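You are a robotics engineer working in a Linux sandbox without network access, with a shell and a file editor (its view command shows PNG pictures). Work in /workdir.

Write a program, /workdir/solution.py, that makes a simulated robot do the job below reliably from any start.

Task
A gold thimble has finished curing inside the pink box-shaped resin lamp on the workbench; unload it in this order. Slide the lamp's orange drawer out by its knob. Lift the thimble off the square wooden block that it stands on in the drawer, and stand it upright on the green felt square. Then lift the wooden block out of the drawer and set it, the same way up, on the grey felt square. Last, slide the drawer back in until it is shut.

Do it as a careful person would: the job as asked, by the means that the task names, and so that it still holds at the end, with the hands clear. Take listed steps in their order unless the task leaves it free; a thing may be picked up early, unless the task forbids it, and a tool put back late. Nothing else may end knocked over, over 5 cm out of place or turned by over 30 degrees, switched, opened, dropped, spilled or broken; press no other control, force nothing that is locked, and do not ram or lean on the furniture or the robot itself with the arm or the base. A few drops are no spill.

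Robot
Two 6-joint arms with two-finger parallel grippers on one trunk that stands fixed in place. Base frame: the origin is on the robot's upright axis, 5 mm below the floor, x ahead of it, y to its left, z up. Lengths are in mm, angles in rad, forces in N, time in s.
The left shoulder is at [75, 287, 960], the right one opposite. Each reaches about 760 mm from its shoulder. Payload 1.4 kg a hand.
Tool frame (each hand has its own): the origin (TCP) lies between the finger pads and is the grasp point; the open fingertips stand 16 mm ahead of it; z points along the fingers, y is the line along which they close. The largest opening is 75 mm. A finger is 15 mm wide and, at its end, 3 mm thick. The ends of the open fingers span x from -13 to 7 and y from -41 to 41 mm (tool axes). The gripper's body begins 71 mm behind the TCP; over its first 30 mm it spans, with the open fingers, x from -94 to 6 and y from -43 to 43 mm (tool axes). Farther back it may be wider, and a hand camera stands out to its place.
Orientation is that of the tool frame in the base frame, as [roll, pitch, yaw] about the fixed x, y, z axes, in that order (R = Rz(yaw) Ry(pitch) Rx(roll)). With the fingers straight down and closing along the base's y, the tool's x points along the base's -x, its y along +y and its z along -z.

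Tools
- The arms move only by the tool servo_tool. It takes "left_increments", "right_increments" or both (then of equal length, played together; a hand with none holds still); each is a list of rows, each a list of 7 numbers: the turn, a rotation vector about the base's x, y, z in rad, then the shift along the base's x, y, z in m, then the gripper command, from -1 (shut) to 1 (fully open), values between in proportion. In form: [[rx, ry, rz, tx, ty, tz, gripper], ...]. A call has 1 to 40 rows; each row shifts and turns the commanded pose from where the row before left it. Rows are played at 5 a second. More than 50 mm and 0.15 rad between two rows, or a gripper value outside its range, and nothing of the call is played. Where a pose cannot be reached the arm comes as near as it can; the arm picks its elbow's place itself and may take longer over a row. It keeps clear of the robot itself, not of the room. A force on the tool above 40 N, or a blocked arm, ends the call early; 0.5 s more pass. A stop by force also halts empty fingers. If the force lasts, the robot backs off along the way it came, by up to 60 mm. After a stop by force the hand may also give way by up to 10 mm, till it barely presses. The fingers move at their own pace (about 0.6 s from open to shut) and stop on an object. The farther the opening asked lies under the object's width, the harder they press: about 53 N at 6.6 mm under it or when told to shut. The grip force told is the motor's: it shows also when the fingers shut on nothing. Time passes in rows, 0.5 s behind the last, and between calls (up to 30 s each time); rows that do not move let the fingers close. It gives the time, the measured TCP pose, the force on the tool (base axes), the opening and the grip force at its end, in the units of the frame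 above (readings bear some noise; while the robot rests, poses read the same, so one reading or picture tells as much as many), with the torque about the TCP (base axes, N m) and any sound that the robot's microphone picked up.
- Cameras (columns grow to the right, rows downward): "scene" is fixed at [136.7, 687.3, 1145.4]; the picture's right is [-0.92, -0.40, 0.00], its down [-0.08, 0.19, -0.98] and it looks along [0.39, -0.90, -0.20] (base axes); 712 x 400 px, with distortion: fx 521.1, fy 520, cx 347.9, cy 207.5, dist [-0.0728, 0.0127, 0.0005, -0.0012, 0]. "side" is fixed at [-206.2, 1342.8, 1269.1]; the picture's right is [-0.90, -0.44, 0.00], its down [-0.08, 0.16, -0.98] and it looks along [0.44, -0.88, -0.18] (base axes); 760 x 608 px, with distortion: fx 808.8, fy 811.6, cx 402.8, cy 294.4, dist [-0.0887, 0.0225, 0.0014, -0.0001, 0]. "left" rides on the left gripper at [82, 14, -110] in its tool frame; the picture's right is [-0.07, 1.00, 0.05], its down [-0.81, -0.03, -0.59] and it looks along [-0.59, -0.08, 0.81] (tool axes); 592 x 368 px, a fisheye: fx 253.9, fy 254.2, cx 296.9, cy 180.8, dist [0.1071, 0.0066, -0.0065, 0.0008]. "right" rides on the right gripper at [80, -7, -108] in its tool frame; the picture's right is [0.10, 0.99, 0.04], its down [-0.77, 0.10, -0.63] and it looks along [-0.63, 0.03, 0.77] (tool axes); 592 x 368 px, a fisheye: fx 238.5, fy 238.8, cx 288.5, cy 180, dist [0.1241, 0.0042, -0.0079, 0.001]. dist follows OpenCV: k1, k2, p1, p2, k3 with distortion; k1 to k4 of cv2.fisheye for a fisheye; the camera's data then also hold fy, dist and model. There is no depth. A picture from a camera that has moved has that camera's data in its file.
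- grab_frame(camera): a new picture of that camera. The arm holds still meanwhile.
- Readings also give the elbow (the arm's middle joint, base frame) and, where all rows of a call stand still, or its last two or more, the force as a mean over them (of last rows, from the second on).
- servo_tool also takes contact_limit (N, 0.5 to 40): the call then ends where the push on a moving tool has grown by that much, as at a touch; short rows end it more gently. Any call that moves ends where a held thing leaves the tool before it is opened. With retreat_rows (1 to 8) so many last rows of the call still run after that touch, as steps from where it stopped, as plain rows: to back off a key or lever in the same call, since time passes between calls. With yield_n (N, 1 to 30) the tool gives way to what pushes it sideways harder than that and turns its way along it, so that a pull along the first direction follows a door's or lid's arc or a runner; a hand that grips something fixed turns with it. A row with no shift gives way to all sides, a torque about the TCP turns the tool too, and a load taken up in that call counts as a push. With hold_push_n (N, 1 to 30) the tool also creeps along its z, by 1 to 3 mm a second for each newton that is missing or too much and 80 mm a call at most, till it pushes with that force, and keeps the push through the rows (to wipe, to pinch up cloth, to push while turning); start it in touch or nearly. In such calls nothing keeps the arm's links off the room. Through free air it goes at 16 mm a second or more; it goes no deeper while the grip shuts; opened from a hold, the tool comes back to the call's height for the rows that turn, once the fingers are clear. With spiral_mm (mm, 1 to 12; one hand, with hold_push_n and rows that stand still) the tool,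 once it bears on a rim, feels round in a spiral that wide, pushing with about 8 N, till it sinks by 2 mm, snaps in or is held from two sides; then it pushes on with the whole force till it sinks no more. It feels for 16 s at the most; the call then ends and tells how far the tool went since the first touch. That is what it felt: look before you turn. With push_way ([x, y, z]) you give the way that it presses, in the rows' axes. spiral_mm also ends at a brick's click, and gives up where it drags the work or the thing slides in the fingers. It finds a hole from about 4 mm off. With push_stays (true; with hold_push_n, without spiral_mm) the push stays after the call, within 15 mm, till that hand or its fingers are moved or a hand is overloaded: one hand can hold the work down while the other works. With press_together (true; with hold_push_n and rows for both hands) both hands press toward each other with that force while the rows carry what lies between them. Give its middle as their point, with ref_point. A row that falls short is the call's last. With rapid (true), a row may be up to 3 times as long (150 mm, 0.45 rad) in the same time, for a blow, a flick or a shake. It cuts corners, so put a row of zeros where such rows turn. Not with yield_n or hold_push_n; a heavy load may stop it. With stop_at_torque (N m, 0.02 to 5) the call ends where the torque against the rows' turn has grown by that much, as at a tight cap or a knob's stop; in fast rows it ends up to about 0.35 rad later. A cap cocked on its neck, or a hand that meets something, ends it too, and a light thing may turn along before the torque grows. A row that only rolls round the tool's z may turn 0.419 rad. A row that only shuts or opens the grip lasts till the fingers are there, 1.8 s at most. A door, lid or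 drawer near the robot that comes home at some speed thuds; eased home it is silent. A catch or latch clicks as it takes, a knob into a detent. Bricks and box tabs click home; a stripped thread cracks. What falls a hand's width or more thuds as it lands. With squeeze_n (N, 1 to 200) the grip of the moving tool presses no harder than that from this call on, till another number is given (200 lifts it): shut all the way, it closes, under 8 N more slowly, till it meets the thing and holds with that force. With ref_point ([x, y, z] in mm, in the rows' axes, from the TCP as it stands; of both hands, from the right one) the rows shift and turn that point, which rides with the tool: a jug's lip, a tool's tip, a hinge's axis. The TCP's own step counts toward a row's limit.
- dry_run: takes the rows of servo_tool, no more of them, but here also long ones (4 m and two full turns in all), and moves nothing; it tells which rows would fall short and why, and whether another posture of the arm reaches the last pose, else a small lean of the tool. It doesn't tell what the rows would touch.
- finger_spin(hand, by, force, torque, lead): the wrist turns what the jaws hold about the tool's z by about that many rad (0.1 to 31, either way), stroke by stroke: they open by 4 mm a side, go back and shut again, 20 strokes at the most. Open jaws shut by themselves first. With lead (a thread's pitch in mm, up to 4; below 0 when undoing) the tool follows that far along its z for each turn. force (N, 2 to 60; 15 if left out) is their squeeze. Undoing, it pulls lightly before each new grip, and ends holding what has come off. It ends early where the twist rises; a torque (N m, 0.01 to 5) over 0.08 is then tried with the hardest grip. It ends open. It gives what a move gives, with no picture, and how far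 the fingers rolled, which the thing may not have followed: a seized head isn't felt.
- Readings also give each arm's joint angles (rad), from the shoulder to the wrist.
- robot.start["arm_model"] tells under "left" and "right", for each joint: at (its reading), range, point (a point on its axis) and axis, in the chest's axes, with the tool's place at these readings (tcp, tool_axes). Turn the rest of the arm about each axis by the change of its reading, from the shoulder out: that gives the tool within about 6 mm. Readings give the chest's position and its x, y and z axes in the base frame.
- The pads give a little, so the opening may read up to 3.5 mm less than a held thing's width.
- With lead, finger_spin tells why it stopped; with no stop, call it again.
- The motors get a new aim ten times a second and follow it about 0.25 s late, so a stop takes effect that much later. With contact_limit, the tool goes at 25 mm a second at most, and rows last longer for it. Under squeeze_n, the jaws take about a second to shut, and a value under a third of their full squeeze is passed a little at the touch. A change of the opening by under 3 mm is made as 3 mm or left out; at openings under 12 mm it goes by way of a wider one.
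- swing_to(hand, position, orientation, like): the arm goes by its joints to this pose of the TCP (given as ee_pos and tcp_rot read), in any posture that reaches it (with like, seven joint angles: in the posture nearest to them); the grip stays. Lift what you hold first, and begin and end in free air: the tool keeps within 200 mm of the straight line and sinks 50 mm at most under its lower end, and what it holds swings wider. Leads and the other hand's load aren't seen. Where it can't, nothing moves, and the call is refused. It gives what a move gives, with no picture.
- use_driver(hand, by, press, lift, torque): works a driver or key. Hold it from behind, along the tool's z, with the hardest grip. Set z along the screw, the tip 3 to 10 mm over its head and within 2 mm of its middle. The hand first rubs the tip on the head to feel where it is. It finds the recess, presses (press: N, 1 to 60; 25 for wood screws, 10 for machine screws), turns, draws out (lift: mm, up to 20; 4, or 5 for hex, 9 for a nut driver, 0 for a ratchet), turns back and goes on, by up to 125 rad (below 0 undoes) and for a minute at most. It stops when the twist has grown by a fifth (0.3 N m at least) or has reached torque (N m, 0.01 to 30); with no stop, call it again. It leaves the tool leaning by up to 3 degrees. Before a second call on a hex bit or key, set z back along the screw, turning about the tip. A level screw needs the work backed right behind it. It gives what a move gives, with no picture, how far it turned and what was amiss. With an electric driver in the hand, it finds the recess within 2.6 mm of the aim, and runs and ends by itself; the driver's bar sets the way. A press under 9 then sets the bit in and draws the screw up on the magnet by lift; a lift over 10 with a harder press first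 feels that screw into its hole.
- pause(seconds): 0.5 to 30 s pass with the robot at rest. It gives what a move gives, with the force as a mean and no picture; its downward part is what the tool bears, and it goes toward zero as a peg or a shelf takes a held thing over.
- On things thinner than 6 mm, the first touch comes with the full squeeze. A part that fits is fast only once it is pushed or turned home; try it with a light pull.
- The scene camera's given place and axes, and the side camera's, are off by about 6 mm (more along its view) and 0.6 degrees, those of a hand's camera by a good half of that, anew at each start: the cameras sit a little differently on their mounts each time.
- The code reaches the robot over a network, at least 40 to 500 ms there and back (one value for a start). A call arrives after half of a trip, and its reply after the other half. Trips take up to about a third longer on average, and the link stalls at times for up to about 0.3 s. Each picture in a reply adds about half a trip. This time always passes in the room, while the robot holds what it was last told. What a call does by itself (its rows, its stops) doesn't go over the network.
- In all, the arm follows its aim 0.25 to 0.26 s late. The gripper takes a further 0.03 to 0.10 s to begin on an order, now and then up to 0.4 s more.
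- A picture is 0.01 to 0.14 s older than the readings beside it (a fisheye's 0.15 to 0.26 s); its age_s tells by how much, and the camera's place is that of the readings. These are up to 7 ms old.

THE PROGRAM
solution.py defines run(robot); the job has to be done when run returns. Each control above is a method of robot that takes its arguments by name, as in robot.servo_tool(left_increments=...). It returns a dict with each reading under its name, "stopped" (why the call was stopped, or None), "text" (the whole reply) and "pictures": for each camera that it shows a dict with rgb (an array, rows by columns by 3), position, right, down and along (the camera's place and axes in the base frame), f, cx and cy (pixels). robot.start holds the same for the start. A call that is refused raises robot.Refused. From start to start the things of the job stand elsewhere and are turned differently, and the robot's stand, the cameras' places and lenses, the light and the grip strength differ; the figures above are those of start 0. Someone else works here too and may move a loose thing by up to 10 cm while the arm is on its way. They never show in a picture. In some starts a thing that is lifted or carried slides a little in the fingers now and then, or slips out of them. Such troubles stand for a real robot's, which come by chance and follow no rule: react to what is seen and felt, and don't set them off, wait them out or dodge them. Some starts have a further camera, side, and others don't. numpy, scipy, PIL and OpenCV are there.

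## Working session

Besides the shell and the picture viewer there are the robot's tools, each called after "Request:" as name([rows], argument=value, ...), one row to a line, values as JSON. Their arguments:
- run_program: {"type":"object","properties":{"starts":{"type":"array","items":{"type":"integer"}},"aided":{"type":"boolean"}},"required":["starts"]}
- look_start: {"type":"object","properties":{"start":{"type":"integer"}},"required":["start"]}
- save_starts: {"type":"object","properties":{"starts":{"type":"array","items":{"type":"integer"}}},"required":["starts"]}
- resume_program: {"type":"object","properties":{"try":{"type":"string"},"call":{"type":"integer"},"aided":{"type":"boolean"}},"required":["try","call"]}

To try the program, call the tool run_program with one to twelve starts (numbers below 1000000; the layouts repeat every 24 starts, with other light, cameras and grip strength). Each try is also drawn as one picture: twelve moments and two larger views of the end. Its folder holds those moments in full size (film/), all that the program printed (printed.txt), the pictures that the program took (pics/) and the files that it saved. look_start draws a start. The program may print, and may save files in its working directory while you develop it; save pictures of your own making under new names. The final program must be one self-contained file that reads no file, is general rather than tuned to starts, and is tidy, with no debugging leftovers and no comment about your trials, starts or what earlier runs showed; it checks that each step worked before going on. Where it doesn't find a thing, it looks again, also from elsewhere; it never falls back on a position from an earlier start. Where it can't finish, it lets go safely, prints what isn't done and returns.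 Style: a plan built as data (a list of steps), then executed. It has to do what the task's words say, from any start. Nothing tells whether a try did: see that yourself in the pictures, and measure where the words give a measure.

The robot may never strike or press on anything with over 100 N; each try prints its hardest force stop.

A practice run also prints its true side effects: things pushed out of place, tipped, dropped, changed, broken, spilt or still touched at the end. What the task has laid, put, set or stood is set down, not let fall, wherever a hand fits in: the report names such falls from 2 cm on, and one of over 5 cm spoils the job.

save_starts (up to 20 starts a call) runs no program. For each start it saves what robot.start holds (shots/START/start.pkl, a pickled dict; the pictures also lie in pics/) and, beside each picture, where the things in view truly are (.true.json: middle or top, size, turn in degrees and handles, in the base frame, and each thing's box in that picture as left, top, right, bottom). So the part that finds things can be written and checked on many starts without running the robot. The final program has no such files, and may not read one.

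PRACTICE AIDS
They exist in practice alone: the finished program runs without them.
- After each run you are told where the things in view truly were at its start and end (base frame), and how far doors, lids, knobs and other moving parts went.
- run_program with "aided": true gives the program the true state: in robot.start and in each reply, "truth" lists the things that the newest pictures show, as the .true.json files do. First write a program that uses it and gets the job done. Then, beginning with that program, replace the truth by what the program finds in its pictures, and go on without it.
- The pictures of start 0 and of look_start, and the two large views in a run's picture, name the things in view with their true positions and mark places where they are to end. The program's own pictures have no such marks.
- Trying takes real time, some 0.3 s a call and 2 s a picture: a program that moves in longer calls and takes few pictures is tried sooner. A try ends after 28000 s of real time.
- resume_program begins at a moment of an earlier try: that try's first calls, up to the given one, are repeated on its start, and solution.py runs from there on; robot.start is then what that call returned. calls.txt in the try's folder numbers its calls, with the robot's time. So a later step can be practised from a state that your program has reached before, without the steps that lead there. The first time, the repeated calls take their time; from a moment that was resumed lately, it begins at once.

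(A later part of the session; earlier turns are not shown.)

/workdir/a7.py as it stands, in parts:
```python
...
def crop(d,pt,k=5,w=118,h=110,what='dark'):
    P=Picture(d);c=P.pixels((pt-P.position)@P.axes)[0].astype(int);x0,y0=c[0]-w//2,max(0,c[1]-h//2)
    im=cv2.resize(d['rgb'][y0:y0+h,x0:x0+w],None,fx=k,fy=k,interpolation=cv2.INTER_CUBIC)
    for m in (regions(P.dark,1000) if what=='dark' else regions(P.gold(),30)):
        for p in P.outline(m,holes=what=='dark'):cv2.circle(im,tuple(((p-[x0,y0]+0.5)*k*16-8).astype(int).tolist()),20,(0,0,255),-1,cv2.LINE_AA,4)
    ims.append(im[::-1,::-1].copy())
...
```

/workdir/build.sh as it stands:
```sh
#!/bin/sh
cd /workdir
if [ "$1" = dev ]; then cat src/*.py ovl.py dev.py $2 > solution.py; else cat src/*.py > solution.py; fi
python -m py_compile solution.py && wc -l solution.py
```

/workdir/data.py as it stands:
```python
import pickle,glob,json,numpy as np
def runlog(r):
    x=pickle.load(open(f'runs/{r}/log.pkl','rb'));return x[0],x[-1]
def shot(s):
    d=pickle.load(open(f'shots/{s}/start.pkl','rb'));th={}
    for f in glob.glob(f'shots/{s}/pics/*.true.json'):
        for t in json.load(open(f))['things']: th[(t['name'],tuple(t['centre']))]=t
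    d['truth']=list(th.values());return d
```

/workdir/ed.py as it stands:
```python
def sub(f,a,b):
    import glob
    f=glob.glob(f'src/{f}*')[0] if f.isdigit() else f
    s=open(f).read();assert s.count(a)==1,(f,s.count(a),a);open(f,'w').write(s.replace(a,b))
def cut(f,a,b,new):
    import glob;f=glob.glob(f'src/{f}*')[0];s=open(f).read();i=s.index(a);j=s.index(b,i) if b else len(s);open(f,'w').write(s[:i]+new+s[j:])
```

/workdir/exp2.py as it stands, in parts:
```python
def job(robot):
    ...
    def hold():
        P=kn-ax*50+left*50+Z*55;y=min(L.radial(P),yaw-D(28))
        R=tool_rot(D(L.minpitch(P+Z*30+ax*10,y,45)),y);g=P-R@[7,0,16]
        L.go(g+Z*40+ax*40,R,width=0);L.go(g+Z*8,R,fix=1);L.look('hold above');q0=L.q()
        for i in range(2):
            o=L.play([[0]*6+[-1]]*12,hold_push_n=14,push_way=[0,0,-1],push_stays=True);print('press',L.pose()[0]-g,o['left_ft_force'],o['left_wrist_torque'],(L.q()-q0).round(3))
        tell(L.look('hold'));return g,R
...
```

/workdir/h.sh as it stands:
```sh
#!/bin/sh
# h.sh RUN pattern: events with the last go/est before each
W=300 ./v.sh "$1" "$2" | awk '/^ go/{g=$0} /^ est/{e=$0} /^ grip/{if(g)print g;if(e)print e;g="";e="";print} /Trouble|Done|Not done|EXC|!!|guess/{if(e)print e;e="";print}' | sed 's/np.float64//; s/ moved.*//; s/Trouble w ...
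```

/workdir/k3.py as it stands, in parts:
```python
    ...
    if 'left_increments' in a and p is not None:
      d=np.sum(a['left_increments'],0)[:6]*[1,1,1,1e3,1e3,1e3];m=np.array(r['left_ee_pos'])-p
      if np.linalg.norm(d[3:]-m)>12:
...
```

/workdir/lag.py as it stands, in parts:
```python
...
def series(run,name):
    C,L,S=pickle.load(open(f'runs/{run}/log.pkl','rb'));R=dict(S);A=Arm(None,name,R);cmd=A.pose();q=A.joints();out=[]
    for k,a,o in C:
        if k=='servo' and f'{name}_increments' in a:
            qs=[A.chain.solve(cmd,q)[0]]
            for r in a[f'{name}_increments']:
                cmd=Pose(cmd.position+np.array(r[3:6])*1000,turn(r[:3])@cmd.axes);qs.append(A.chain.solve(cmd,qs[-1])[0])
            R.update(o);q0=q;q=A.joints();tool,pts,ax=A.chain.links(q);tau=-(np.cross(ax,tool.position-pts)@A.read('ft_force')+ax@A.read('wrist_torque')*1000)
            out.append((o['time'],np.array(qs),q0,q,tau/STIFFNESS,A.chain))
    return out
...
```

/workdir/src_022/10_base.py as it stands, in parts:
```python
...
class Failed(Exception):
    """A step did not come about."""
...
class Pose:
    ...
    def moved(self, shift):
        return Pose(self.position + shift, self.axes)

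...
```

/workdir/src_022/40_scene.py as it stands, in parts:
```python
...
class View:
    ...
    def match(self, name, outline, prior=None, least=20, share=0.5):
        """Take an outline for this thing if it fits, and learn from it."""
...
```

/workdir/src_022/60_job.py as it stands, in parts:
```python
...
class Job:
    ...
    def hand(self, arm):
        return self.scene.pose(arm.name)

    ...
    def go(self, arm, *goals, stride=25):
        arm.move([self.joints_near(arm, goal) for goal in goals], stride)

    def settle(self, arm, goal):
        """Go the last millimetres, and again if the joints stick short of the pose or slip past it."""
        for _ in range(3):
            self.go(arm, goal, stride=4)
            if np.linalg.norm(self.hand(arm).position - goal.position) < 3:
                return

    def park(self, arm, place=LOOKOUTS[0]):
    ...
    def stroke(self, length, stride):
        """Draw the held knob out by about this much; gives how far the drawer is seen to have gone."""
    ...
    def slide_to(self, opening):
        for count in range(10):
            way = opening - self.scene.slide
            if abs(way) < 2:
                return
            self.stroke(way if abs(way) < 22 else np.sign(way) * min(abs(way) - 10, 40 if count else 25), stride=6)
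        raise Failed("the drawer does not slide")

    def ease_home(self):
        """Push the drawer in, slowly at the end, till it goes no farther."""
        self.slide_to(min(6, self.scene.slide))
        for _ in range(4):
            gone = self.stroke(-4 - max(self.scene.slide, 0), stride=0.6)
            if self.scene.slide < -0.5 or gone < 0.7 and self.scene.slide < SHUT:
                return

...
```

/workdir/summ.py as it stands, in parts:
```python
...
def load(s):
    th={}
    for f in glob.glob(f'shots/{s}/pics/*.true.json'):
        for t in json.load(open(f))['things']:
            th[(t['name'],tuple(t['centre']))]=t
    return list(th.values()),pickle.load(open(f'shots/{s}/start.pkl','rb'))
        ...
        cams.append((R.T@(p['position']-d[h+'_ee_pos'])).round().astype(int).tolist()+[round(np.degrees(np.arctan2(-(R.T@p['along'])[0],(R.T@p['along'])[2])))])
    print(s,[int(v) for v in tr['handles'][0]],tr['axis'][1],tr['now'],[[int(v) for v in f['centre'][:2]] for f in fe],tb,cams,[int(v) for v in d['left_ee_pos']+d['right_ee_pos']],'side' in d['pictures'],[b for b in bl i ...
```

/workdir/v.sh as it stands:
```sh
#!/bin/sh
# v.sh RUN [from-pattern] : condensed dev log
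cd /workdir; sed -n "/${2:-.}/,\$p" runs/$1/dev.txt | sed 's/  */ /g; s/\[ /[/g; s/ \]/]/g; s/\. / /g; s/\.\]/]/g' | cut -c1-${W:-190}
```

```bash
cd /workdir && python - <<'E'
from ed import sub,cut
cut('60','    def settle(','    def park(','''    def settle(self, arm, goal):
        """Go the last millimetres, and again if the joints stick short of the pose or slip past it."""
        self.go(arm, goal, stride=4)
        for beyond in (0, 6):
            miss = goal.position - self.hand(arm).position
            if np.linalg.norm(miss) > 3:
                self.go(arm, goal.moved(miss.clip(-beyond, beyond)), stride=4)

''')
cut('60','    def slide_to(','    def ease_home(','''    def slide_to(self, opening):
        sense = np.sign(opening - self.scene.slide)
        for longest in [25] + [40] * 9:
            way = sense * (opening - self.scene.slide)
            if way < 2:
                return
            self.stroke(sense * np.clip(way if way < 22 else way - 10, 4, longest), stride=6)
        raise Failed("the drawer does not slide")

''')
E
./build.sh dev; cat ly.py; cat gm.py
```

```text
1385 solution.py
import sys,time
from data import *
for f in sorted(glob.glob('src/[1-5]*.py')):exec(compile(open(f).read(),f,'exec'))
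np.set_printoptions(linewidth=220,suppress=True,precision=0)
class R:pass
from multiprocessing import Pool
def one(s):
  st=shot(s);r=R();r.start=st;T=st['truth'];rng=np.random.default_rng(s);res=[];t0=time.time()
  for where in 'TTBBF':
    arms={n:Arm(r,n,dict(st)) for n in('left','right')};S=Scene(r,arms)
    tr=[t for t in T if t['name']=='resin lamp tray'][0];k=tr['handles'][0];B=S.belief
    B.mean[B.slots['lamp']]=k[0],k[1],heading(-np.array(tr['axis']));B.mean[B.slots['bench']]=k[2]-35
    for n,f in zip(('green felt','grey felt'),sorted([t for t in T if t['name']=='felt patch'],key=lambda t:t['centre'][1])):B.mean[B.slots[n]]=*f['centre'][:2],f['yaw']
    B.mean[B.slots['slide']]=plan_opening(S,FELTS);n='thimble'
    if where=='T':m=S.pose('drawer')@(rng.uniform(50,105),rng.choice([-50,50]),22)
    elif where=='F':m=S.pose('green felt')@(0,0,15)
    else:m=S.pose('drawer')@(rng.uniform(-40,60),rng.uniform(-140,-95),9)
    ax=THIMBLE_POSTURES[rng.integers(1,19)];S.put(n,'bench',Pose(m-9.5*ax[:,2],ax),1);o=where+':'
    try:
      for att in range(4):
        a,g=plan_grasp(S,n);h=S.pose(n)@g;q=a.chain.solve(h)[0];a.joints=lambda q=q:q;o+=a.name[0]+'%.0f'%Solids(S).crowding(a,h,40,[n])[0];S.put(n,a.name,S.pose(n),1)
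        p=plan_set_down(S,a,n,30);o+='/%.0f'%Solids(S).crowding(a,p,30,[n])[0];p=p@g.inverse();t=np.arccos(p.axes[2,2].clip(max=1))/DEG
        if t<40:o+='=UP%.0f'%t;break
        S.put(n,'bench',p,1)
    except Failed as e:o+='X'
    res.append(o)
  return s,res,'%.0fs'%(time.time()-t0)
with Pool(2) as P:
  A=P.map(one,range(0,24,int(sys.argv[1])))
for s,r,t in A:print(s,*r,t)
print({w:'%d/%d'%(sum('UP' in o for _,r,_ in A for o in r if o[0]==w),sum(o[0]==w for _,r,_ in A for o in r)) for w in 'TBF'})
# gm.py RUN idx.. : crops round the thimble, raw + gold mask
import sys,glob,pickle
for f in sorted(glob.glob('src/[1-4]*.py')):exec(compile(open(f).read(),f,'exec'))
tiles=[]
for a in sys.argv[1:]:
    if '_' in a:run=a;_,L,S=pickle.load(open(f'runs/{a}/log.pkl','rb'));continue
    c,d,F=L[int(a)];cp,ca,T,_,_=S['cams'][int(a)];P=Picture(d,Pose());cam=Pose(cp,ca).inverse()
    pts=cam@Pose(*T['thimble'])@SHAPES['thimble'].points;px=P.pixels(pts);m=px.mean(0);r=max(np.ptp(px,axis=0).max()*1.1,25)
    M=np.array([[110/r,0,110-m[0]*110/r],[0,110/r,110-m[1]*110/r]]);im=np.ascontiguousarray(d['rgb']).astype(np.uint8);A=cv2.warpAffine(im,M,(220,220),flags=cv2.INTER_CUBIC);B=cv2.warpAffine(P.gold.astype(np.uint8),M,(220,220),flags=0)
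    cv2.drawContours(A,cv2.findContours(B,cv2.RETR_LIST,1)[0],-1,(255,0,255),1);cv2.putText(A,f'{run[9:]} {a}',(2,14),0,.5,(0,255,255),1);tiles.append(cv2.resize(A,(160,160),interpolation=3))
while len(tiles)%8:tiles.append(tiles[0]*0)
cv2.imwrite('m.png',np.vstack([np.hstack(tiles[i:i+8]) for i in range(0,len(tiles),8)])[...,::-1])
```

Request:
run_program(starts=[240,241,242,243,244,246,261,262,263])

```text
start 240: the program ran to its end; ended at 195 s after 142 calls; force stops 0; side effects: none; picture: runs/023_start240/film.png
truly, at the start (base frame, mm): resin lamp tray middle [729.0, 17.0, 884.0], slid to 0.0 (shut 0.0, open 105.0); thimble middle [735.0, 17.0, 913.0], turned -92.0 degrees; felt patch middle [470.0, -148.0, 868.0], turned 136.0 degrees; printing block middle [735.0, 17.0, 890.0], turned -92.0 degrees; felt patch middle [552.0, 174.0, 868.0], turned -103.0 degrees; resin pendant middle [445.0, -23.0, 869.0], turned -45.0 degrees; resin pendant middle [443.0, 44.0, 869.0], turned -127.0 degrees; felt flower middle [465.0, 241.0, 868.0], turned -93.0 degrees; tape cassette middle [523.0, -343.0, 873.0], turned -36.0 degrees; wooden tag middle [472.0, 395.0, 868.0], turned -134.0 degrees; chipboard tag middle [443.0, -412.0, 867.0], turned -92.0 degrees; rubber stamp middle [591.0, -376.0, 900.0], turned -115.0 degrees; label printer text key middle [689.0, -167.0, 917.0], slid to -0.0 (shut 0.0, open 3.0); glue gun dock power switch middle [670.0, 209.0, 890.0], turned to -10.0 degrees (shut -10.0, open 10.0); label printer print key middle [687.0, -237.0, 917.0], slid to -0.0 (shut 0.0, open 3.0); resin lamp start key middle [723.0, -33.0, 957.0], slid to -0.0 (shut 0.0, open 3.0)
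truly, at the end (base frame, mm): resin lamp tray middle [730.0, 18.0, 884.0], slid to 0.0 (shut 0.0, open 105.0); thimble middle [470.0, -151.0, 882.0], turned -102.0 degrees; felt patch middle [470.0, -148.0, 868.0], turned 136.0 degrees; printing block middle [552.0, 175.0, 883.0], turned -103.0 degrees; felt patch middle [552.0, 174.0, 868.0], turned -103.0 degrees; felt flower middle [465.0, 241.0, 868.0], turned -93.0 degrees; tape cassette middle [523.0, -343.0, 873.0], turned -36.0 degrees; wooden tag middle [472.0, 395.0, 868.0], turned -134.0 degrees; chipboard tag middle [443.0, -412.0, 867.0], turned -92.0 degrees; resin pendant middle [443.0, 44.0, 869.0], turned -127.0 degrees; resin pendant middle [445.0, -23.0, 869.0], turned -45.0 degrees; rubber stamp middle [591.0, -376.0, 900.0], turned -115.0 degrees; glue gun dock power switch middle [670.0, 209.0, 890.0], turned to -10.0 degrees (shut -10.0, open 10.0); label printer print key middle [687.0, -237.0, 917.0], slid to -0.0 (shut 0.0, open 3.0); label printer text key middle [689.0, -167.0, 917.0], slid to -0.0 (shut 0.0, open 3.0); glue gun trigger middle [722.0, 237.0, 965.0], slid to -0.0 (shut 0.0, open 9.0)
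truly, parts that move: resin lamp tray slides from 0 (shut) to 105 (open) mm: 0 at the start, 0 to 100.5 on the way, 0 at the end; label printer text key slides from 0 (shut) to 3 (open) mm: -0 at the start, -0 to -0 on the way, -0 at the end; glue gun dock power switch turns from -10 (shut) to 10 (open) degrees: -10 at the start, -10 to -10 on the way, -10 at the end; label printer print key slides from 0 (shut) to 3 (open) mm: -0 at the start, -0 to -0 on the way, -0 at the end; resin lamp start key slides from 0 (shut) to 3 (open) mm: -0 at the start, -0 to -0 on the way, -0 at the end; glue gun trigger slides from 0 (shut) to 9 (open) mm: -0 at the start, -0 to -0 on the way, -0 at the end; embosser crank turns from 0 (shut) to 1080 (open) degrees: 0 at the start, 0 to 0 on the way, 0 at the end

start 241: the program ran to its end; ended at 185 s after 139 calls; force stops 0; side effects: none; picture: runs/023_start241/film.png
truly, at the start (base frame, mm): resin lamp tray middle [666.0, 16.0, 878.0], slid to 0.0 (shut 0.0, open 105.0); felt patch middle [455.0, -229.0, 862.0], turned -167.0 degrees; printing block middle [672.0, 16.0, 884.0], turned -85.0 degrees; felt patch middle [424.0, 137.0, 862.0], turned 164.0 degrees; resin pendant middle [388.0, -54.0, 863.0], turned -68.0 degrees; felt flower middle [370.0, 205.0, 862.0], turned -88.0 degrees; resin pendant middle [402.0, 18.0, 863.0], turned -103.0 degrees; wooden tag middle [426.0, 284.0, 862.0], turned -141.0 degrees; tape cassette middle [490.0, -343.0, 867.0], turned -54.0 degrees; chipboard tag middle [422.0, -433.0, 861.0], turned -96.0 degrees; label printer text key middle [648.0, -171.0, 911.0], slid to -0.0 (shut 0.0, open 3.0); glue gun dock power switch middle [585.0, 200.0, 884.0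], turned to -10.0 degrees (shut -10.0, open 10.0); label printer print key middle [654.0, -241.0, 911.0], slid to -0.0 (shut 0.0, open 3.0); rubber stamp middle [527.0, -439.0, 894.0], turned -108.0 degrees; resin lamp start key middle [666.0, -34.0, 951.0], slid to -0.0 (shut 0.0, open 3.0); glue gun trigger middle [633.0, 234.0, 959.0], slid to -0.0 (shut 0.0, open 9.0)
truly, at the end (base frame, mm): resin lamp tray middle [667.0, 16.0, 878.0], slid to 0.0 (shut 0.0, open 105.0); thimble middle [459.0, -229.0, 876.0], turned -104.0 degrees; felt patch middle [455.0, -228.0, 862.0], turned -167.0 degrees; printing block middle [427.0, 138.0, 877.0], turned -113.0 degrees; felt patch middle [424.0, 137.0, 862.0], turned 164.0 degrees; felt flower middle [370.0, 205.0, 862.0], turned -88.0 degrees; wooden tag middle [426.0, 284.0, 862.0], turned -141.0 degrees; tape cassette middle [490.0, -343.0, 867.0], turned -54.0 degrees; resin pendant middle [388.0, -54.0, 863.0], turned -68.0 degrees; glue gun dock power switch middle [585.0, 200.0, 884.0], turned to -10.0 degrees (shut -10.0, open 10.0); chipboard tag middle [422.0, -433.0, 861.0], turned -96.0 degrees; glue gun trigger middle [633.0, 234.0, 959.0], slid to -0.0 (shut 0.0, open 9.0); resin pendant middle [402.0, 18.0, 863.0], turned -103.0 degrees; rubber stamp middle [527.0, -439.0, 894.0], turned -108.0 degrees; glue gun middle [658.0, 236.0, 948.0], turned -85.0 degrees; glue gun dock middle [628.0, 233.0, 879.0], turned -85.0 degrees
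truly, parts that move: resin lamp tray slides from 0 (shut) to 105 (open) mm: 0 at the start, 0 to 101 on the way, 0 at the end; label printer text key slides from 0 (shut) to 3 (open) mm: -0 at the start, -0 to -0 on the way, -0 at the end; glue gun dock power switch turns from -10 (shut) to 10 (open) degrees: -10 at the start, -10 to -10 on the way, -10 at the end; label printer print key slides from 0 (shut) to 3 (open) mm: -0 at the start, -0 to -0 on the way, -0 at the end; resin lamp start key slides from 0 (shut) to 3 (open) mm: -0 at the start, -0 to -0 on the way, -0 at the end; glue gun trigger slides from 0 (shut) to 9 (open) mm: -0 at the start, -0 to -0 on the way, -0 at the end; embosser crank turns from 0 (shut) to 1080 (open) degrees: 0 at the start, 0 to 0 on the way, 0 at the end; embosser roller turns from 0 (shut) to 360 (open) degrees: 0 at the start, 0 to 0 on the way, 0 at the end

start 242: the program ran to its end; ended at 319 s after 172 calls; force stops 0; side effects: none; picture: runs/023_start242/film.png
truly, at the start (base frame, mm): resin lamp tray middle [669.0, -110.0, 876.0], slid to 0.0 (shut 0.0, open 105.0); felt patch middle [383.0, -257.0, 859.0], turned 39.0 degrees; printing block middle [674.0, -111.0, 882.0], turned -95.0 degrees; felt patch middle [520.0, 7.0, 859.0], turned 144.0 degrees; resin pendant middle [395.0, -140.0, 860.0], turned -41.0 degrees; resin pendant middle [392.0, -57.0, 860.0], turned -66.0 degrees; felt flower middle [421.0, 135.0, 859.0], turned -96.0 degrees; tape cassette middle [460.0, -375.0, 865.0], turned -143.0 degrees; chipboard tag middle [353.0, -472.0, 858.0], turned -93.0 degrees; wooden tag middle [462.0, 216.0, 859.0], turned -62.0 degrees; label printer text key middle [619.0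, -292.0, 908.0], slid to -0.0 (shut 0.0, open 3.0); label printer print key middle [613.0, -361.0, 908.0], slid to -0.0 (shut 0.0, open 3.0); rubber stamp middle [487.0, -525.0, 892.0], turned -148.0 degrees; glue gun dock power switch middle [621.0, 85.0, 881.0], turned to -10.0 degrees (shut -10.0, open 10.0); resin lamp start key middle [660.0, -160.0, 948.0], slid to -0.0 (shut 0.0, open 3.0); glue gun trigger middle [673.0, 110.0, 956.0], slid to -0.0 (shut 0.0, open 9.0)
truly, at the end (base frame, mm): resin lamp tray middle [672.0, -109.0, 876.0], slid to 0.0 (shut 0.0, open 105.0); thimble middle [388.0, -257.0, 873.0], turned -106.0 degrees; felt patch middle [383.0, -258.0, 859.0], turned 40.0 degrees; printing block middle [516.0, 9.0, 874.0], turned -13.0 degrees; felt patch middle [520.0, 7.0, 859.0], turned 144.0 degrees; wooden tag middle [462.0, 216.0, 859.0], turned -62.0 degrees; felt flower middle [421.0, 135.0, 859.0], turned -96.0 degrees; resin pendant middle [395.0, -140.0, 860.0], turned -41.0 degrees; tape cassette middle [460.0, -375.0, 865.0], turned -143.0 degrees; resin pendant middle [392.0, -57.0, 860.0], turned -66.0 degrees; label printer text key middle [619.0, -292.0, 908.0], slid to -0.0 (shut 0.0, open 3.0); chipboard tag middle [353.0, -472.0, 858.0], turned -93.0 degrees; label printer print key middle [613.0, -361.0, 908.0], slid to -0.0 (shut 0.0, open 3.0); leather patch middle [445.0, 491.0, 859.0], turned -95.0 degrees; glue gun dock power switch middle [621.0, 85.0, 881.0], turned to -10.0 degrees (shut -10.0, open 10.0); glue gun trigger middle [673.0, 110.0, 956.0], slid to -0.0 (shut 0.0, open 9.0)
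truly, parts that move: resin lamp tray slides from 0 (shut) to 105 (open) mm: 0 at the start, 0 to 101.3 on the way, 0 at the end; label printer text key slides from 0 (shut) to 3 (open) mm: -0 at the start, -0 to -0 on the way, -0 at the end; label printer print key slides from 0 (shut) to 3 (open) mm: -0 at the start, -0 to -0 on the way, -0 at the end; glue gun dock power switch turns from -10 (shut) to 10 (open) degrees: -10 at the start, -10 to -10 on the way, -10 at the end; resin lamp start key slides from 0 (shut) to 3 (open) mm: -0 at the start, -0 to -0 on the way, -0 at the end; glue gun trigger slides from 0 (shut) to 9 (open) mm: -0 at the start, -0 to -0 on the way, -0 at the end; embosser crank turns from 0 (shut) to 1080 (open) degrees: 0 at the start, 0 to 0 on the way, 0 at the end

start 243: the program ran to its end; ended at 245 s after 176 calls; force stops 0; side effects: none; picture: runs/023_start243/film.png
truly, at the start (base frame, mm): resin lamp tray middle [701.0, -37.0, 881.0], slid to 0.0 (shut 0.0, open 105.0); felt patch middle [412.0, -173.0, 865.0], turned 43.0 degrees; printing block middle [706.0, -37.0, 887.0], turned -89.0 degrees; felt patch middle [502.0, 70.0, 865.0], turned 30.0 degrees; resin pendant middle [436.0, -85.0, 866.0], turned -89.0 degrees; felt flower middle [421.0, 168.0, 865.0], turned -90.0 degrees; resin pendant middle [416.0, -18.0, 866.0], turned -76.0 degrees; wooden tag middle [438.0, 241.0, 865.0], turned -92.0 degrees; tape cassette middle [513.0, -321.0, 870.0], turned -72.0 degrees; glue gun dock power switch middle [632.0, 152.0, 887.0], turned to -10.0 degrees (shut -10.0, open 10.0); label printer text key middle [669.0, -223.0, 914.0], slid to -0.0 (shut 0.0, open 3.0); chipboard tag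 middle [489.0, -495.0, 864.0], turned -87.0 degrees; label printer print key middle [671.0, -293.0, 914.0], slid to -0.0 (shut 0.0, open 3.0); resin lamp start key middle [697.0, -87.0, 954.0], slid to -0.0 (shut 0.0, open 3.0); glue gun trigger middle [682.0, 183.0, 962.0], slid to -0.0 (shut 0.0, open 9.0)
truly, at the end (base frame, mm): resin lamp tray middle [701.0, -37.0, 881.0], slid to 0.1 (shut 0.0, open 105.0); thimble middle [412.0, -174.0, 878.0], turned -94.0 degrees; felt patch middle [412.0, -173.0, 865.0], turned 43.0 degrees; printing block middle [496.0, 72.0, 880.0], turned -28.0 degrees; felt patch middle [501.0, 70.0, 865.0], turned 30.0 degrees; wooden tag middle [438.0, 241.0, 865.0], turned -92.0 degrees; felt flower middle [421.0, 168.0, 865.0], turned -90.0 degrees; tape cassette middle [513.0, -321.0, 870.0], turned -72.0 degrees; resin pendant middle [436.0, -85.0, 866.0], turned -89.0 degrees; resin pendant middle [416.0, -18.0, 866.0], turned -76.0 degrees; glue gun dock power switch middle [632.0, 152.0, 887.0], turned to -10.0 degrees (shut -10.0, open 10.0); glue gun trigger middle [682.0, 183.0, 962.0], slid to -0.0 (shut 0.0, open 9.0); label printer text key middle [669.0, -223.0, 914.0], slid to -0.0 (shut 0.0, open 3.0); label printer print key middle [671.0, -293.0, 914.0], slid to -0.0 (shut 0.0, open 3.0); chipboard tag middle [489.0, -495.0, 864.0], turned -87.0 degrees; glue gun middle [707.0, 183.0, 951.0], turned -89.0 degrees
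truly, parts that move: resin lamp tray slides from 0 (shut) to 105 (open) mm: 0 at the start, 0 to 102.5 on the way, 0.1 at the end; glue gun dock power switch turns from -10 (shut) to 10 (open) degrees: -10 at the start, -10 to -10 on the way, -10 at the end; label printer text key slides from 0 (shut) to 3 (open) mm: -0 at the start, -0 to -0 on the way, -0 at the end; label printer print key slides from 0 (shut) to 3 (open) mm: -0 at the start, -0 to -0 on the way, -0 at the end; resin lamp start key slides from 0 (shut) to 3 (open) mm: -0 at the start, -0 to -0 on the way, -0 at the end; glue gun trigger slides from 0 (shut) to 9 (open) mm: -0 at the start, -0 to -0 on the way, -0 at the end; embosser crank turns from 0 (shut) to 1080 (open) degrees: 0 at the start, 0 to 0 on the way, 0 at the end; embosser roller turns from 0 (shut) to 360 (open) degrees: 0 at the start, 0 to 0 on the way, 0 at the end

start 244: the program ran to its end; ended at 234 s after 147 calls; force stops 0; side effects: none; picture: runs/023_start244/film.png
truly, at the start (base frame, mm): resin lamp tray middle [692.0, -113.0, 876.0], slid to 0.0 (shut 0.0, open 105.0); felt patch middle [446.0, -286.0, 860.0], turned 74.0 degrees; printing block middle [698.0, -113.0, 882.0], turned -96.0 degrees; felt patch middle [536.0, 5.0, 860.0], turned -12.0 degrees; resin pendant middle [405.0, -127.0, 860.0], turned -72.0 degrees; resin pendant middle [414.0, -58.0, 860.0], turned -124.0 degrees; felt flower middle [436.0, 127.0, 859.0], turned -92.0 degrees; wooden tag middle [444.0, 252.0, 859.0], turned -66.0 degrees; tape cassette middle [436.0, -430.0, 865.0], turned -106.0 degrees; chipboard tag middle [410.0, -510.0, 858.0], turned -100.0 degrees; label printer text key middle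 [638.0, -293.0, 909.0], slid to -0.0 (shut 0.0, open 3.0); label printer print key middle [631.0, -363.0, 908.0], slid to -0.0 (shut 0.0, open 3.0); glue gun dock power switch middle [648.0, 83.0, 881.0], turned to -10.0 degrees (shut -10.0, open 10.0); resin lamp start key middle [682.0, -162.0, 948.0], slid to -0.0 (shut 0.0, open 3.0); rubber stamp middle [501.0, -544.0, 892.0], turned -69.0 degrees; glue gun trigger middle [702.0, 107.0, 956.0], slid to -0.0 (shut 0.0, open 9.0)
truly, at the end (base frame, mm): resin lamp tray middle [693.0, -113.0, 876.0], slid to 0.0 (shut 0.0, open 105.0); thimble middle [447.0, -286.0, 874.0], turned -112.0 degrees; felt patch middle [446.0, -286.0, 860.0], turned 74.0 degrees; printing block middle [537.0, 10.0, 875.0], turned -13.0 degrees; felt patch middle [536.0, 5.0, 860.0], turned -12.0 degrees; wooden tag middle [444.0, 252.0, 859.0], turned -66.0 degrees; resin pendant middle [405.0, -127.0, 860.0], turned -72.0 degrees; felt flower middle [436.0, 127.0, 859.0], turned -92.0 degrees; resin pendant middle [414.0, -58.0, 860.0], turned -124.0 degrees; tape cassette middle [436.0, -430.0, 865.0], turned -106.0 degrees; label printer text key middle [638.0, -293.0, 909.0], slid to -0.0 (shut 0.0, open 3.0); label printer print key middle [631.0, -363.0, 908.0], slid to -0.0 (shut 0.0, open 3.0); resin lamp start key middle [684.0, -163.0, 949.0], slid to -0.0 (shut 0.0, open 3.0); leather patch middle [482.0, 493.0, 859.0], turned -96.0 degrees; chipboard tag middle [410.0, -510.0, 858.0], turned -100.0 degrees; embosser crank middle [616.0, 469.0, 915.0], turned to 0.0 degrees (shut 0.0, open 1080.0)
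truly, parts that move: resin lamp tray slides from 0 (shut) to 105 (open) mm: 0 at the start, 0 to 102 on the way, 0 at the end; label printer text key slides from 0 (shut) to 3 (open) mm: -0 at the start, -0 to -0 on the way, -0 at the end; label printer print key slides from 0 (shut) to 3 (open) mm: -0 at the start, -0 to -0 on the way, -0 at the end; glue gun dock power switch turns from -10 (shut) to 10 (open) degrees: -10 at the start, -10 to -10 on the way, -10 at the end; resin lamp start key slides from 0 (shut) to 3 (open) mm: -0 at the start, -0 to -0 on the way, -0 at the end; glue gun trigger slides from 0 (shut) to 9 (open) mm: -0 at the start, -0 to -0 on the way, -0 at the end; embosser crank turns from 0 (shut) to 1080 (open) degrees: 0 at the start, 0 to 0 on the way, 0 at the end

start 246: the program ran to its end; ended at 197 s after 142 calls; force stops 0; side effects: none; picture: runs/023_start246/film.png
truly, at the start (base frame, mm): resin lamp tray middle [706.0, 33.0, 869.0], slid to 0.0 (shut 0.0, open 105.0); thimble middle [711.0, 33.0, 899.0], turned -87.0 degrees; felt patch middle [431.0, -229.0, 853.0], turned -12.0 degrees; printing block middle [711.0, 33.0, 875.0], turned -87.0 degrees; felt patch middle [522.0, 219.0, 853.0], turned -90.0 degrees; resin pendant middle [419.0, 41.0, 854.0], turned -94.0 degrees; resin pendant middle [423.0, -29.0, 854.0], turned -76.0 degrees; felt flower middle [409.0, 246.0, 853.0], turned -83.0 degrees; wooden tag middle [394.0, 387.0, 853.0], turned -140.0 degrees; glue gun dock power switch middle [631.0, 219.0, 875.0], turned to -10.0 degrees (shut -10.0, open 10.0); chipboard tag middle [499.0, -408.0, 852.0], turned -120.0 degrees; tape cassette middle [600.0, -305.0, 858.0],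 turned -105.0 degrees; glue gun trigger middle [679.0, 252.0, 950.0], slid to -0.0 (shut 0.0, open 9.0); label printer text key middle [681.0, -154.0, 902.0], slid to -0.0 (shut 0.0, open 3.0)
truly, at the end (base frame, mm): resin lamp tray middle [707.0, 33.0, 869.0], slid to 0.0 (shut 0.0, open 105.0); thimble middle [430.0, -229.0, 867.0], turned -98.0 degrees; felt patch middle [431.0, -229.0, 853.0], turned -12.0 degrees; printing block middle [519.0, 220.0, 868.0], turned -99.0 degrees; felt patch middle [522.0, 219.0, 853.0], turned -90.0 degrees; felt flower middle [409.0, 246.0, 853.0], turned -83.0 degrees; wooden tag middle [394.0, 387.0, 853.0], turned -140.0 degrees; resin pendant middle [419.0, 41.0, 854.0], turned -94.0 degrees; resin pendant middle [423.0, -29.0, 854.0], turned -76.0 degrees; chipboard tag middle [499.0, -408.0, 852.0], turned -120.0 degrees; tape cassette middle [600.0, -305.0, 858.0], turned -105.0 degrees; glue gun dock power switch middle [631.0, 219.0, 875.0], turned to -10.0 degrees (shut -10.0, open 10.0); glue gun trigger middle [679.0, 252.0, 950.0], slid to -0.0 (shut 0.0, open 9.0); rubber stamp middle [572.0, -436.0, 885.0], turned -102.0 degrees; label printer print key middle [685.0, -224.0, 902.0], slid to -0.0 (shut 0.0, open 3.0); glue gun middle [704.0, 253.0, 939.0], turned -87.0 degrees
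truly, parts that move: resin lamp tray slides from 0 (shut) to 105 (open) mm: 0 at the start, 0 to 103.4 on the way, 0 at the end; glue gun dock power switch turns from -10 (shut) to 10 (open) degrees: -10 at the start, -10 to -10 on the way, -10 at the end; glue gun trigger slides from 0 (shut) to 9 (open) mm: -0 at the start, -0 to -0 on the way, -0 at the end; label printer text key slides from 0 (shut) to 3 (open) mm: -0 at the start, -0 to -0 on the way, -0 at the end; embosser crank turns from 0 (shut) to 1080 (open) degrees: 0 at the start, 0 to 0 on the way, 0 at the end; resin lamp start key slides from 0 (shut) to 3 (open) mm: -0 at the start, -0 to -0 on the way, -0 at the end; label printer print key slides from 0 (shut) to 3 (open) mm: -0 at the start, -0 to -0 on the way, -0 at the end; embosser roller turns from 0 (shut) to 360 (open) degrees: 0 at the start, 0 to 0 on the way, 0 at the end

start 261: the program ran to its end; ended at 270 s after 176 calls; force stops 0; side effects: none; picture: runs/023_start261/film.png
truly, at the start (base frame, mm): resin lamp tray middle [721.0, -43.0, 887.0], slid to 0.0 (shut 0.0, open 105.0); felt patch middle [424.0, -167.0, 871.0], turned -103.0 degrees; printing block middle [726.0, -43.0, 893.0], turned -95.0 degrees; felt patch middle [549.0, 0.0, 871.0], turned -142.0 degrees; resin pendant middle [453.0, -68.0, 871.0], turned -96.0 degrees; felt flower middle [478.0, 205.0, 870.0], turned -93.0 degrees; resin pendant middle [445.0, 1.0, 871.0], turned -75.0 degrees; wooden tag middle [504.0, 259.0, 870.0], turned -61.0 degrees; chipboard tag middle [411.0, -416.0, 869.0], turned -98.0 degrees; tape cassette middle [503.0, -367.0, 876.0], turned -39.0 degrees; leather patch middle [494.0, 558.0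, 870.0], turned -95.0 degrees; label printer text key middle [672.0, -224.0, 919.0], slid to -0.0 (shut 0.0, open 3.0); embosser crank middle [628.0, 537.0, 926.0], turned to 0.0 degrees (shut 0.0, open 1080.0); label printer print key middle [666.0, -294.0, 919.0], slid to -0.0 (shut 0.0, open 3.0); glue gun dock power switch middle [671.0, 152.0, 892.0], turned to -10.0 degrees (shut -10.0, open 10.0); resin lamp start key middle [712.0, -92.0, 959.0], slid to -0.0 (shut 0.0, open 3.0)
truly, at the end (base frame, mm): resin lamp tray middle [725.0, -41.0, 887.0], slid to 0.1 (shut 0.0, open 105.0); thimble middle [424.0, -169.0, 885.0], turned -100.0 degrees; felt patch middle [424.0, -167.0, 871.0], turned -103.0 degrees; printing block middle [520.0, 3.0, 885.0], turned -90.0 degrees; felt patch middle [549.0, 0.0, 871.0], turned -142.0 degrees; felt flower middle [478.0, 205.0, 870.0], turned -93.0 degrees; wooden tag middle [504.0, 259.0, 870.0], turned -61.0 degrees; chipboard tag middle [411.0, -416.0, 869.0], turned -98.0 degrees; tape cassette middle [503.0, -367.0, 876.0], turned -39.0 degrees; resin pendant middle [453.0, -68.0, 871.0], turned -96.0 degrees; resin pendant middle [445.0, 1.0, 871.0], turned -75.0 degrees; glue gun dock power switch middle [671.0, 152.0, 892.0], turned to -10.0 degrees (shut -10.0, open 10.0); label printer print key middle [666.0, -294.0, 919.0], slid to -0.0 (shut 0.0, open 3.0); label printer text key middle [672.0, -224.0, 919.0], slid to -0.0 (shut 0.0, open 3.0); rubber stamp middle [607.0, -417.0, 903.0], turned -105.0 degrees; glue gun trigger middle [724.0, 178.0, 967.0], slid to -0.0 (shut 0.0, open 9.0)
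truly, parts that move: resin lamp tray slides from 0 (shut) to 105 (open) mm: 0 at the start, 0 to 102.5 on the way, 0.1 at the end; label printer text key slides from 0 (shut) to 3 (open) mm: -0 at the start, -0 to -0 on the way, -0 at the end; embosser crank turns from 0 (shut) to 1080 (open) degrees: 0 at the start, 0 to 0 on the way, 0 at the end; label printer print key slides from 0 (shut) to 3 (open) mm: -0 at the start, -0 to -0 on the way, -0 at the end; glue gun dock power switch turns from -10 (shut) to 10 (open) degrees: -10 at the start, -10 to -10 on the way, -10 at the end; resin lamp start key slides from 0 (shut) to 3 (open) mm: -0 at the start, -0 to -0 on the way, -0 at the end; glue gun trigger slides from 0 (shut) to 9 (open) mm: -0 at the start, -0 to -0 on the way, -0 at the end; label printer lid turns from 0 (shut) to 100 (open) degrees: -0 at the start, -0 to -0 on the way, -0 at the end

start 262: the program ran to its end; ended at 215 s after 138 calls; force stops 0; side effects: none; picture: runs/023_start262/film.png
truly, at the start (base frame, mm): resin lamp tray middle [728.0, 61.0, 878.0], slid to 0.0 (shut 0.0, open 105.0); felt patch middle [546.0, -152.0, 862.0], turned 11.0 degrees; printing block middle [734.0, 61.0, 884.0], turned -86.0 degrees; felt patch middle [487.0, 158.0, 862.0], turned -77.0 degrees; felt flower middle [431.0, 264.0, 862.0], turned -87.0 degrees; resin pendant middle [443.0, 58.0, 863.0], turned -65.0 degrees; resin pendant middle [465.0, -8.0, 863.0], turned -57.0 degrees; wooden tag middle [433.0, 394.0, 862.0], turned -62.0 degrees; chipboard tag middle [493.0, -359.0, 861.0], turned -107.0 degrees; tape cassette middle [558.0, -297.0, 867.0], turned -139.0 degrees; glue gun dock power switch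 middle [649.0, 245.0, 884.0], turned to -10.0 degrees (shut -10.0, open 10.0); glue gun trigger middle [697.0, 279.0, 959.0], slid to -0.0 (shut 0.0, open 9.0); glue gun dock middle [692.0, 279.0, 879.0], turned -86.0 degrees
truly, at the end (base frame, mm): resin lamp tray middle [728.0, 61.0, 878.0], slid to 0.0 (shut 0.0, open 105.0); thimble middle [548.0, -152.0, 876.0], turned -106.0 degrees; felt patch middle [546.0, -153.0, 862.0], turned 11.0 degrees; printing block middle [487.0, 157.0, 877.0], turned -110.0 degrees; felt patch middle [487.0, 158.0, 862.0], turned -77.0 degrees; felt flower middle [431.0, 264.0, 862.0], turned -87.0 degrees; wooden tag middle [433.0, 394.0, 862.0], turned -62.0 degrees; chipboard tag middle [493.0, -359.0, 861.0], turned -107.0 degrees; tape cassette middle [558.0, -297.0, 867.0], turned -139.0 degrees; resin pendant middle [443.0, 58.0, 863.0], turned -65.0 degrees; resin pendant middle [465.0, -8.0, 863.0], turned -57.0 degrees; glue gun dock power switch middle [649.0, 245.0, 884.0], turned to -10.0 degrees (shut -10.0, open 10.0); rubber stamp middle [617.0, -398.0, 894.0], turned -103.0 degrees; glue gun trigger middle [697.0, 279.0, 959.0], slid to -0.0 (shut 0.0, open 9.0); glue gun middle [722.0, 281.0, 948.0], turned -86.0 degrees; glue gun dock middle [692.0, 279.0, 879.0], turned -86.0 degrees
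truly, parts that move: resin lamp tray slides from 0 (shut) to 105 (open) mm: 0 at the start, 0 to 103.4 on the way, 0 at the end; glue gun dock power switch turns from -10 (shut) to 10 (open) degrees: -10 at the start, -10 to -10 on the way, -10 at the end; glue gun trigger slides from 0 (shut) to 9 (open) mm: -0 at the start, -0 to -0 on the way, -0 at the end; resin lamp start key slides from 0 (shut) to 3 (open) mm: -0 at the start, -0 to -0 on the way, -0 at the end; label printer print key slides from 0 (shut) to 3 (open) mm: -0 at the start, -0 to -0 on the way, -0 at the end; label printer text key slides from 0 (shut) to 3 (open) mm: -0 at the start, -0 to -0 on the way, -0 at the end; label printer lid turns from 0 (shut) to 100 (open) degrees: -0 at the start, -0 to -0 on the way, -0 at the end

start 263: the program ran to its end; ended at 228 s after 144 calls; force stops 0; side effects: none; picture: runs/023_start263/film.png
truly, at the start (base frame, mm): resin lamp tray middle [701.0, 26.0, 887.0], slid to 0.0 (shut 0.0, open 105.0); felt patch middle [478.0, -209.0, 871.0], turned -169.0 degrees; printing block middle [706.0, 26.0, 893.0], turned -89.0 degrees; felt patch middle [485.0, 131.0, 871.0], turned 75.0 degrees; felt flower middle [431.0, 235.0, 871.0], turned -91.0 degrees; resin pendant middle [439.0, 33.0, 872.0], turned -59.0 degrees; resin pendant middle [435.0, -32.0, 872.0], turned -76.0 degrees; wooden tag middle [437.0, 305.0, 871.0], turned -35.0 degrees; chipboard tag middle [446.0, -373.0, 870.0], turned -100.0 degrees; glue gun dock power switch middle [632.0, 214.0, 893.0], turned to -10.0 degrees (shut -10.0, open 10.0); glue gun trigger middle [682.0, 245.0, 968.0], slid to -0.0 (shut 0.0, open 9.0); tape cassette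 middle [572.0, -295.0, 876.0], turned -94.0 degrees; glue gun dock middle [677.0, 245.0, 888.0], turned -89.0 degrees; glue gun middle [707.0, 246.0, 957.0], turned -89.0 degrees; label printer text key middle [670.0, -160.0, 920.0], slid to -0.0 (shut 0.0, open 3.0); resin lamp start key middle [698.0, -24.0, 960.0], slid to -0.0 (shut 0.0, open 3.0)
truly, at the end (base frame, mm): resin lamp tray middle [701.0, 26.0, 887.0], slid to 0.0 (shut 0.0, open 105.0); thimble middle [480.0, -210.0, 884.0], turned -105.0 degrees; felt patch middle [478.0, -209.0, 871.0], turned -169.0 degrees; printing block middle [487.0, 130.0, 886.0], turned -113.0 degrees; felt patch middle [485.0, 131.0, 871.0], turned 75.0 degrees; felt flower middle [431.0, 235.0, 871.0], turned -91.0 degrees; wooden tag middle [437.0, 305.0, 871.0], turned -35.0 degrees; chipboard tag middle [446.0, -373.0, 870.0], turned -100.0 degrees; tape cassette middle [572.0, -295.0, 876.0], turned -94.0 degrees; resin pendant middle [439.0, 33.0, 872.0], turned -59.0 degrees; resin pendant middle [435.0, -32.0, 872.0], turned -76.0 degrees; glue gun dock power switch middle [632.0, 214.0, 893.0], turned to -10.0 degrees (shut -10.0, open 10.0); glue gun trigger middle [682.0, 245.0, 968.0], slid to -0.0 (shut 0.0, open 9.0); label printer print key middle [672.0, -230.0, 920.0], slid to -0.0 (shut 0.0, open 3.0); label printer text key middle [670.0, -160.0, 920.0], slid to -0.0 (shut 0.0, open 3.0); rubber stamp middle [579.0, -462.0, 903.0], turned -110.0 degrees
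truly, parts that move: resin lamp tray slides from 0 (shut) to 105 (open) mm: 0 at the start, 0 to 101.2 on the way, 0 at the end; glue gun dock power switch turns from -10 (shut) to 10 (open) degrees: -10 at the start, -10 to -10 on the way, -10 at the end; glue gun trigger slides from 0 (shut) to 9 (open) mm: -0 at the start, -0 to -0 on the way, -0 at the end; label printer text key slides from 0 (shut) to 3 (open) mm: -0 at the start, -0 to -0 on the way, -0 at the end; resin lamp start key slides from 0 (shut) to 3 (open) mm: -0 at the start, -0 to -0 on the way, -0 at the end; embosser crank turns from 0 (shut) to 1080 (open) degrees: 0 at the start, 0 to 0 on the way, 0 at the end; label printer print key slides from 0 (shut) to 3 (open) mm: -0 at the start, -0 to -0 on the way, -0 at the end
```

```bash
cd /workdir && cp -r src src_023; for s in 240 241 242 243 244 246 261 262 263; do echo == $s; ./h.sh 023_start$s . | grep 'T:\|!!\|guess\|EXC'; done; ls runs/023_start261/film; python -c "
from PIL import Image
im=Image.open('runs/023_start261/film.png');print(im.size);w,h=im.size;im.crop((0,int(h*0.55),w,h)).save('m.png')"
```

```text
== 240
== 241
 !! {'heard': 'thud'}
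== 242
T: the lamp goes along with the drawer
 !! {'right hand out of reach, approached as far as the arm can': "row 1 (row 1: the arm can't take that pose from this 
== 243
 !! stopped in row 11 (right hand): the held thing left the tool; the commanded pose is now the measured one {}
T: the held thing left the tool; the commanded pose is now the measured one
 guess block 0 0.67 up 0.67 [519.2 73 -1.2]
 guess block 0 0.51 up 0.51 [513.9 77.7 5.4]
 guess block 0 0.51 up 0.51 [514.6 74.8 5.1]
 !! {'heard': 'thud'}
== 244
== 246
 !! {'heard': 'thud'}
== 261
T: the lamp goes along with the drawer
== 262
 !! {'right hand out of reach, approached as far as the arm can': "row 1 (row 1: the arm can't take that pose from this 
== 263
00_0s.png
01_20s.png
02_40s.png
03_59s.png
04_79s.png
05_95s.png
06_114s.png
07_139s.png
08_166s.png
09_199s.png
10_237s.png
11_270s.png
(1280, 1000)
```

View /workdir/m.png

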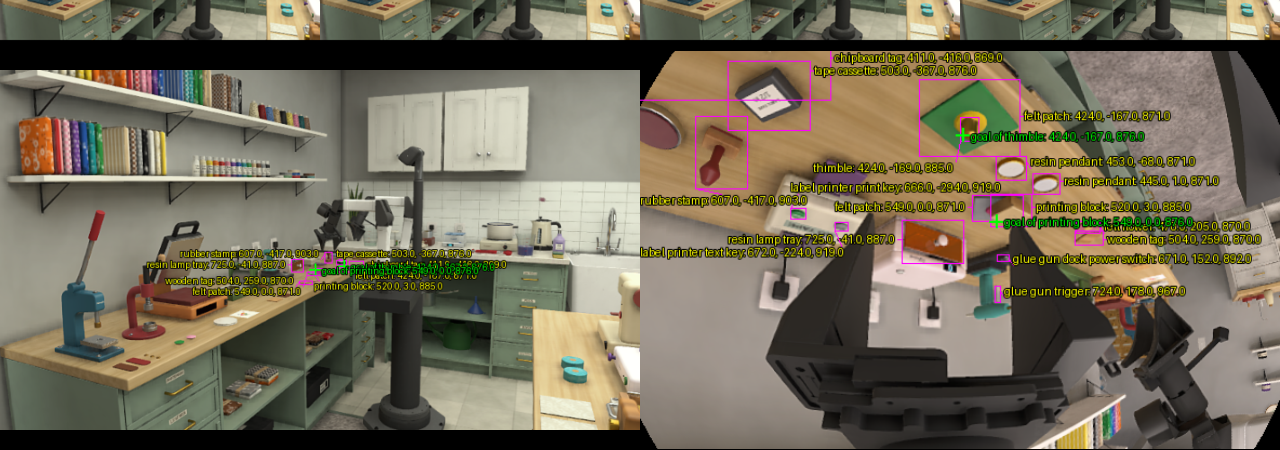

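```bash
cd /workdir && cat > st.py <<'E'
# st.py RUN : drawer strokes (est slide/lamp, forces, hands)
import sys,re,pickle,numpy as np
for run in sys.argv[1:]:
    C,L,S=pickle.load(open(f'runs/{run}/log.pkl','rb'));T=[l for l in open(f'runs/{run}/dev.txt') if re.match(r'  L\d',l)];k=-1;R={};print('==',run)
    for i,c in enumerate(C):
        if c[0]=='servo':R=c[2];a=c[1]
        else:
            k+=1
            if R and 20<R['right_grip_width']<24 and R['left_grip_width']<5 and c[1]['camera']=='left':
                d=np.array(a.get('right_increments',[[0]*7]))[:,3:6].sum(0)*1000
                print(i,'t%.0f'%R['time'],'cmd %.0f'%d[0],re.sub(r' +',' ',T[k].split('| slide')[1].strip()),'R',np.round(R['right_ee_pos']),np.round(R['right_ft_force']),'L',np.round(R['left_ee_pos']),np.round(R['left_ft_force']))
E
python st.py 023_start242 023_start261 | sed 's/\. */ /g;s/\[ */[/g' >/dev/null; python st.py 023_start242 023_start261 | sed 's/  */ /g; s/\. / /g; s/\.\]/]/g; s/\[ /[/g'
```

```text
== 023_start242
24 t42 cmd -25 11.4 lamp [603.4 -95.4 -2.6] R [590 -106 885] [9 2 0] L [643 -66 978] [-2 0 19]
27 t46 cmd -40 50.3 lamp [601.5 -92.5 -2.8] R [550 -103 885] [10 3 0] L [643 -66 978] [-3 1 17]
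56 t101 cmd -25 62.9 lamp [606.9 -97 -3.2] R [538 -101 884] [9 3 0] L [646 -64 979] [0 -0 18]
59 t105 cmd -27 89.3 lamp [606.4 -96.5 -3.2] R [512 -100 884] [8 3 -0] L [646 -65 979] [-0 -0 17]
62 t108 cmd -11 99.8 lamp [605.5 -96.2 -3.1] R [501 -98 884] [11 3 1] L [646 -65 979] [-0 -0 17]
139 t258 cmd 25 79.6 lamp [607.5 -90.8 -3.5] R [522 -100 884] [-9 -4 3] L [639 -67 976] [-0 -0 18]
142 t262 cmd 20 59.9 lamp [604.7 -88.6 -3.6] R [540 -102 884] [-10 -5 2] L [639 -67 976] [-0 0 17]
145 t265 cmd 10 50.6 lamp [605.8 -88.8 -3.6] R [550 -103 884] [-12 -4 2] L [639 -67 976] [0 0 17]
148 t269 cmd 25 25.7 lamp [607.3 -89.7 -3.6] R [575 -104 885] [-9 -3 2] L [639 -67 976] [-0 -0 18]
151 t273 cmd 20 7.6 lamp [609.1 -90.9 -3.4] R [595 -106 885] [-13 -5 3] L [639 -67 976] [0 -1 18]
154 t280 cmd 12 -0.3 lamp [609.4 -90.7 -3.4] R [603 -106 885] [-12 -5 3] L [639 -67 976] [-0 1 17]
157 t284 cmd 4 -0.6 lamp [611.4 -89.3 -3.5] R [606 -105 885] [-13 -4 3] L [639 -67 976] [-0 0 18]
== 023_start261
24 t35 cmd -25 16.9 lamp [659.9 -17.4 -1.5] R [640 -43 890] [12 3 0] L [687 -4 972] [0 0 18]
53 t81 cmd -25 29.7 lamp [659.1 -15.3 -2.4] R [624 -42 890] [8 2 -0] L [687 -5 972] [-1 2 17]
56 t84 cmd -40 68.9 lamp [658.8 -14.8 -1.9] R [586 -39 890] [11 4 0] L [687 -5 972] [-1 0 17]
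59 t87 cmd -21 90.2 lamp [657.9 -14.5 -1.6] R [564 -38 890] [12 6 -0] L [687 -5 972] [-2 0 16]
62 t90 cmd -10 100.2 lamp [657.9 -14.2 -1.5] R [554 -38 889] [10 4 1] L [687 -5 972] [-2 1 17]
65 t92 cmd 12 99.7 lamp [657.9 -14.4 -1.5] R [555 -39 890] [-6 -2 0] L [687 -5 972] [-2 1 16]
68 t95 cmd 12 96.5 lamp [658.1 -14.2 -1.6] R [558 -39 890] [-12 -6 2] L [687 -5 972] [-2 0 16]
71 t97 cmd 8 87.9 lamp [658.5 -14 -1.7] R [568 -40 890] [-9 -5 2] L [687 -5 972] [-2 0 17]
146 t224 cmd 25 69.2 lamp [656.9 -12.1 -1.9] R [585 -39 892] [-10 -5 2] L [686 -3 972] [1 -1 18]
149 t227 cmd 19 49.2 lamp [656.6 -11.1 -2.6] R [604 -41 892] [-11 -5 1] L [686 -3 972] [1 0 16]
152 t230 cmd 25 23.1 lamp [658.1 -11.7 -2.5] R [629 -42 893] [-11 -4 2] L [686 -3 972] [2 -1 17]
155 t233 cmd 17 3.5 lamp [658.3 -13.6 -2.1] R [648 -43 895] [-3 -1 1] L [686 -3 972] [1 0 17]
158 t237 cmd 7 -0.5 lamp [658.8 -13.5 -2.3] R [651 -41 896] [-14 -5 3] L [686 -3 972] [2 -1 16]
161 t241 cmd 4 -0.6 lamp [660.8 -12.5 -2.4] R [653 -41 897] [-13 -6 2] L [686 -3 972] [0 -0 17]
```

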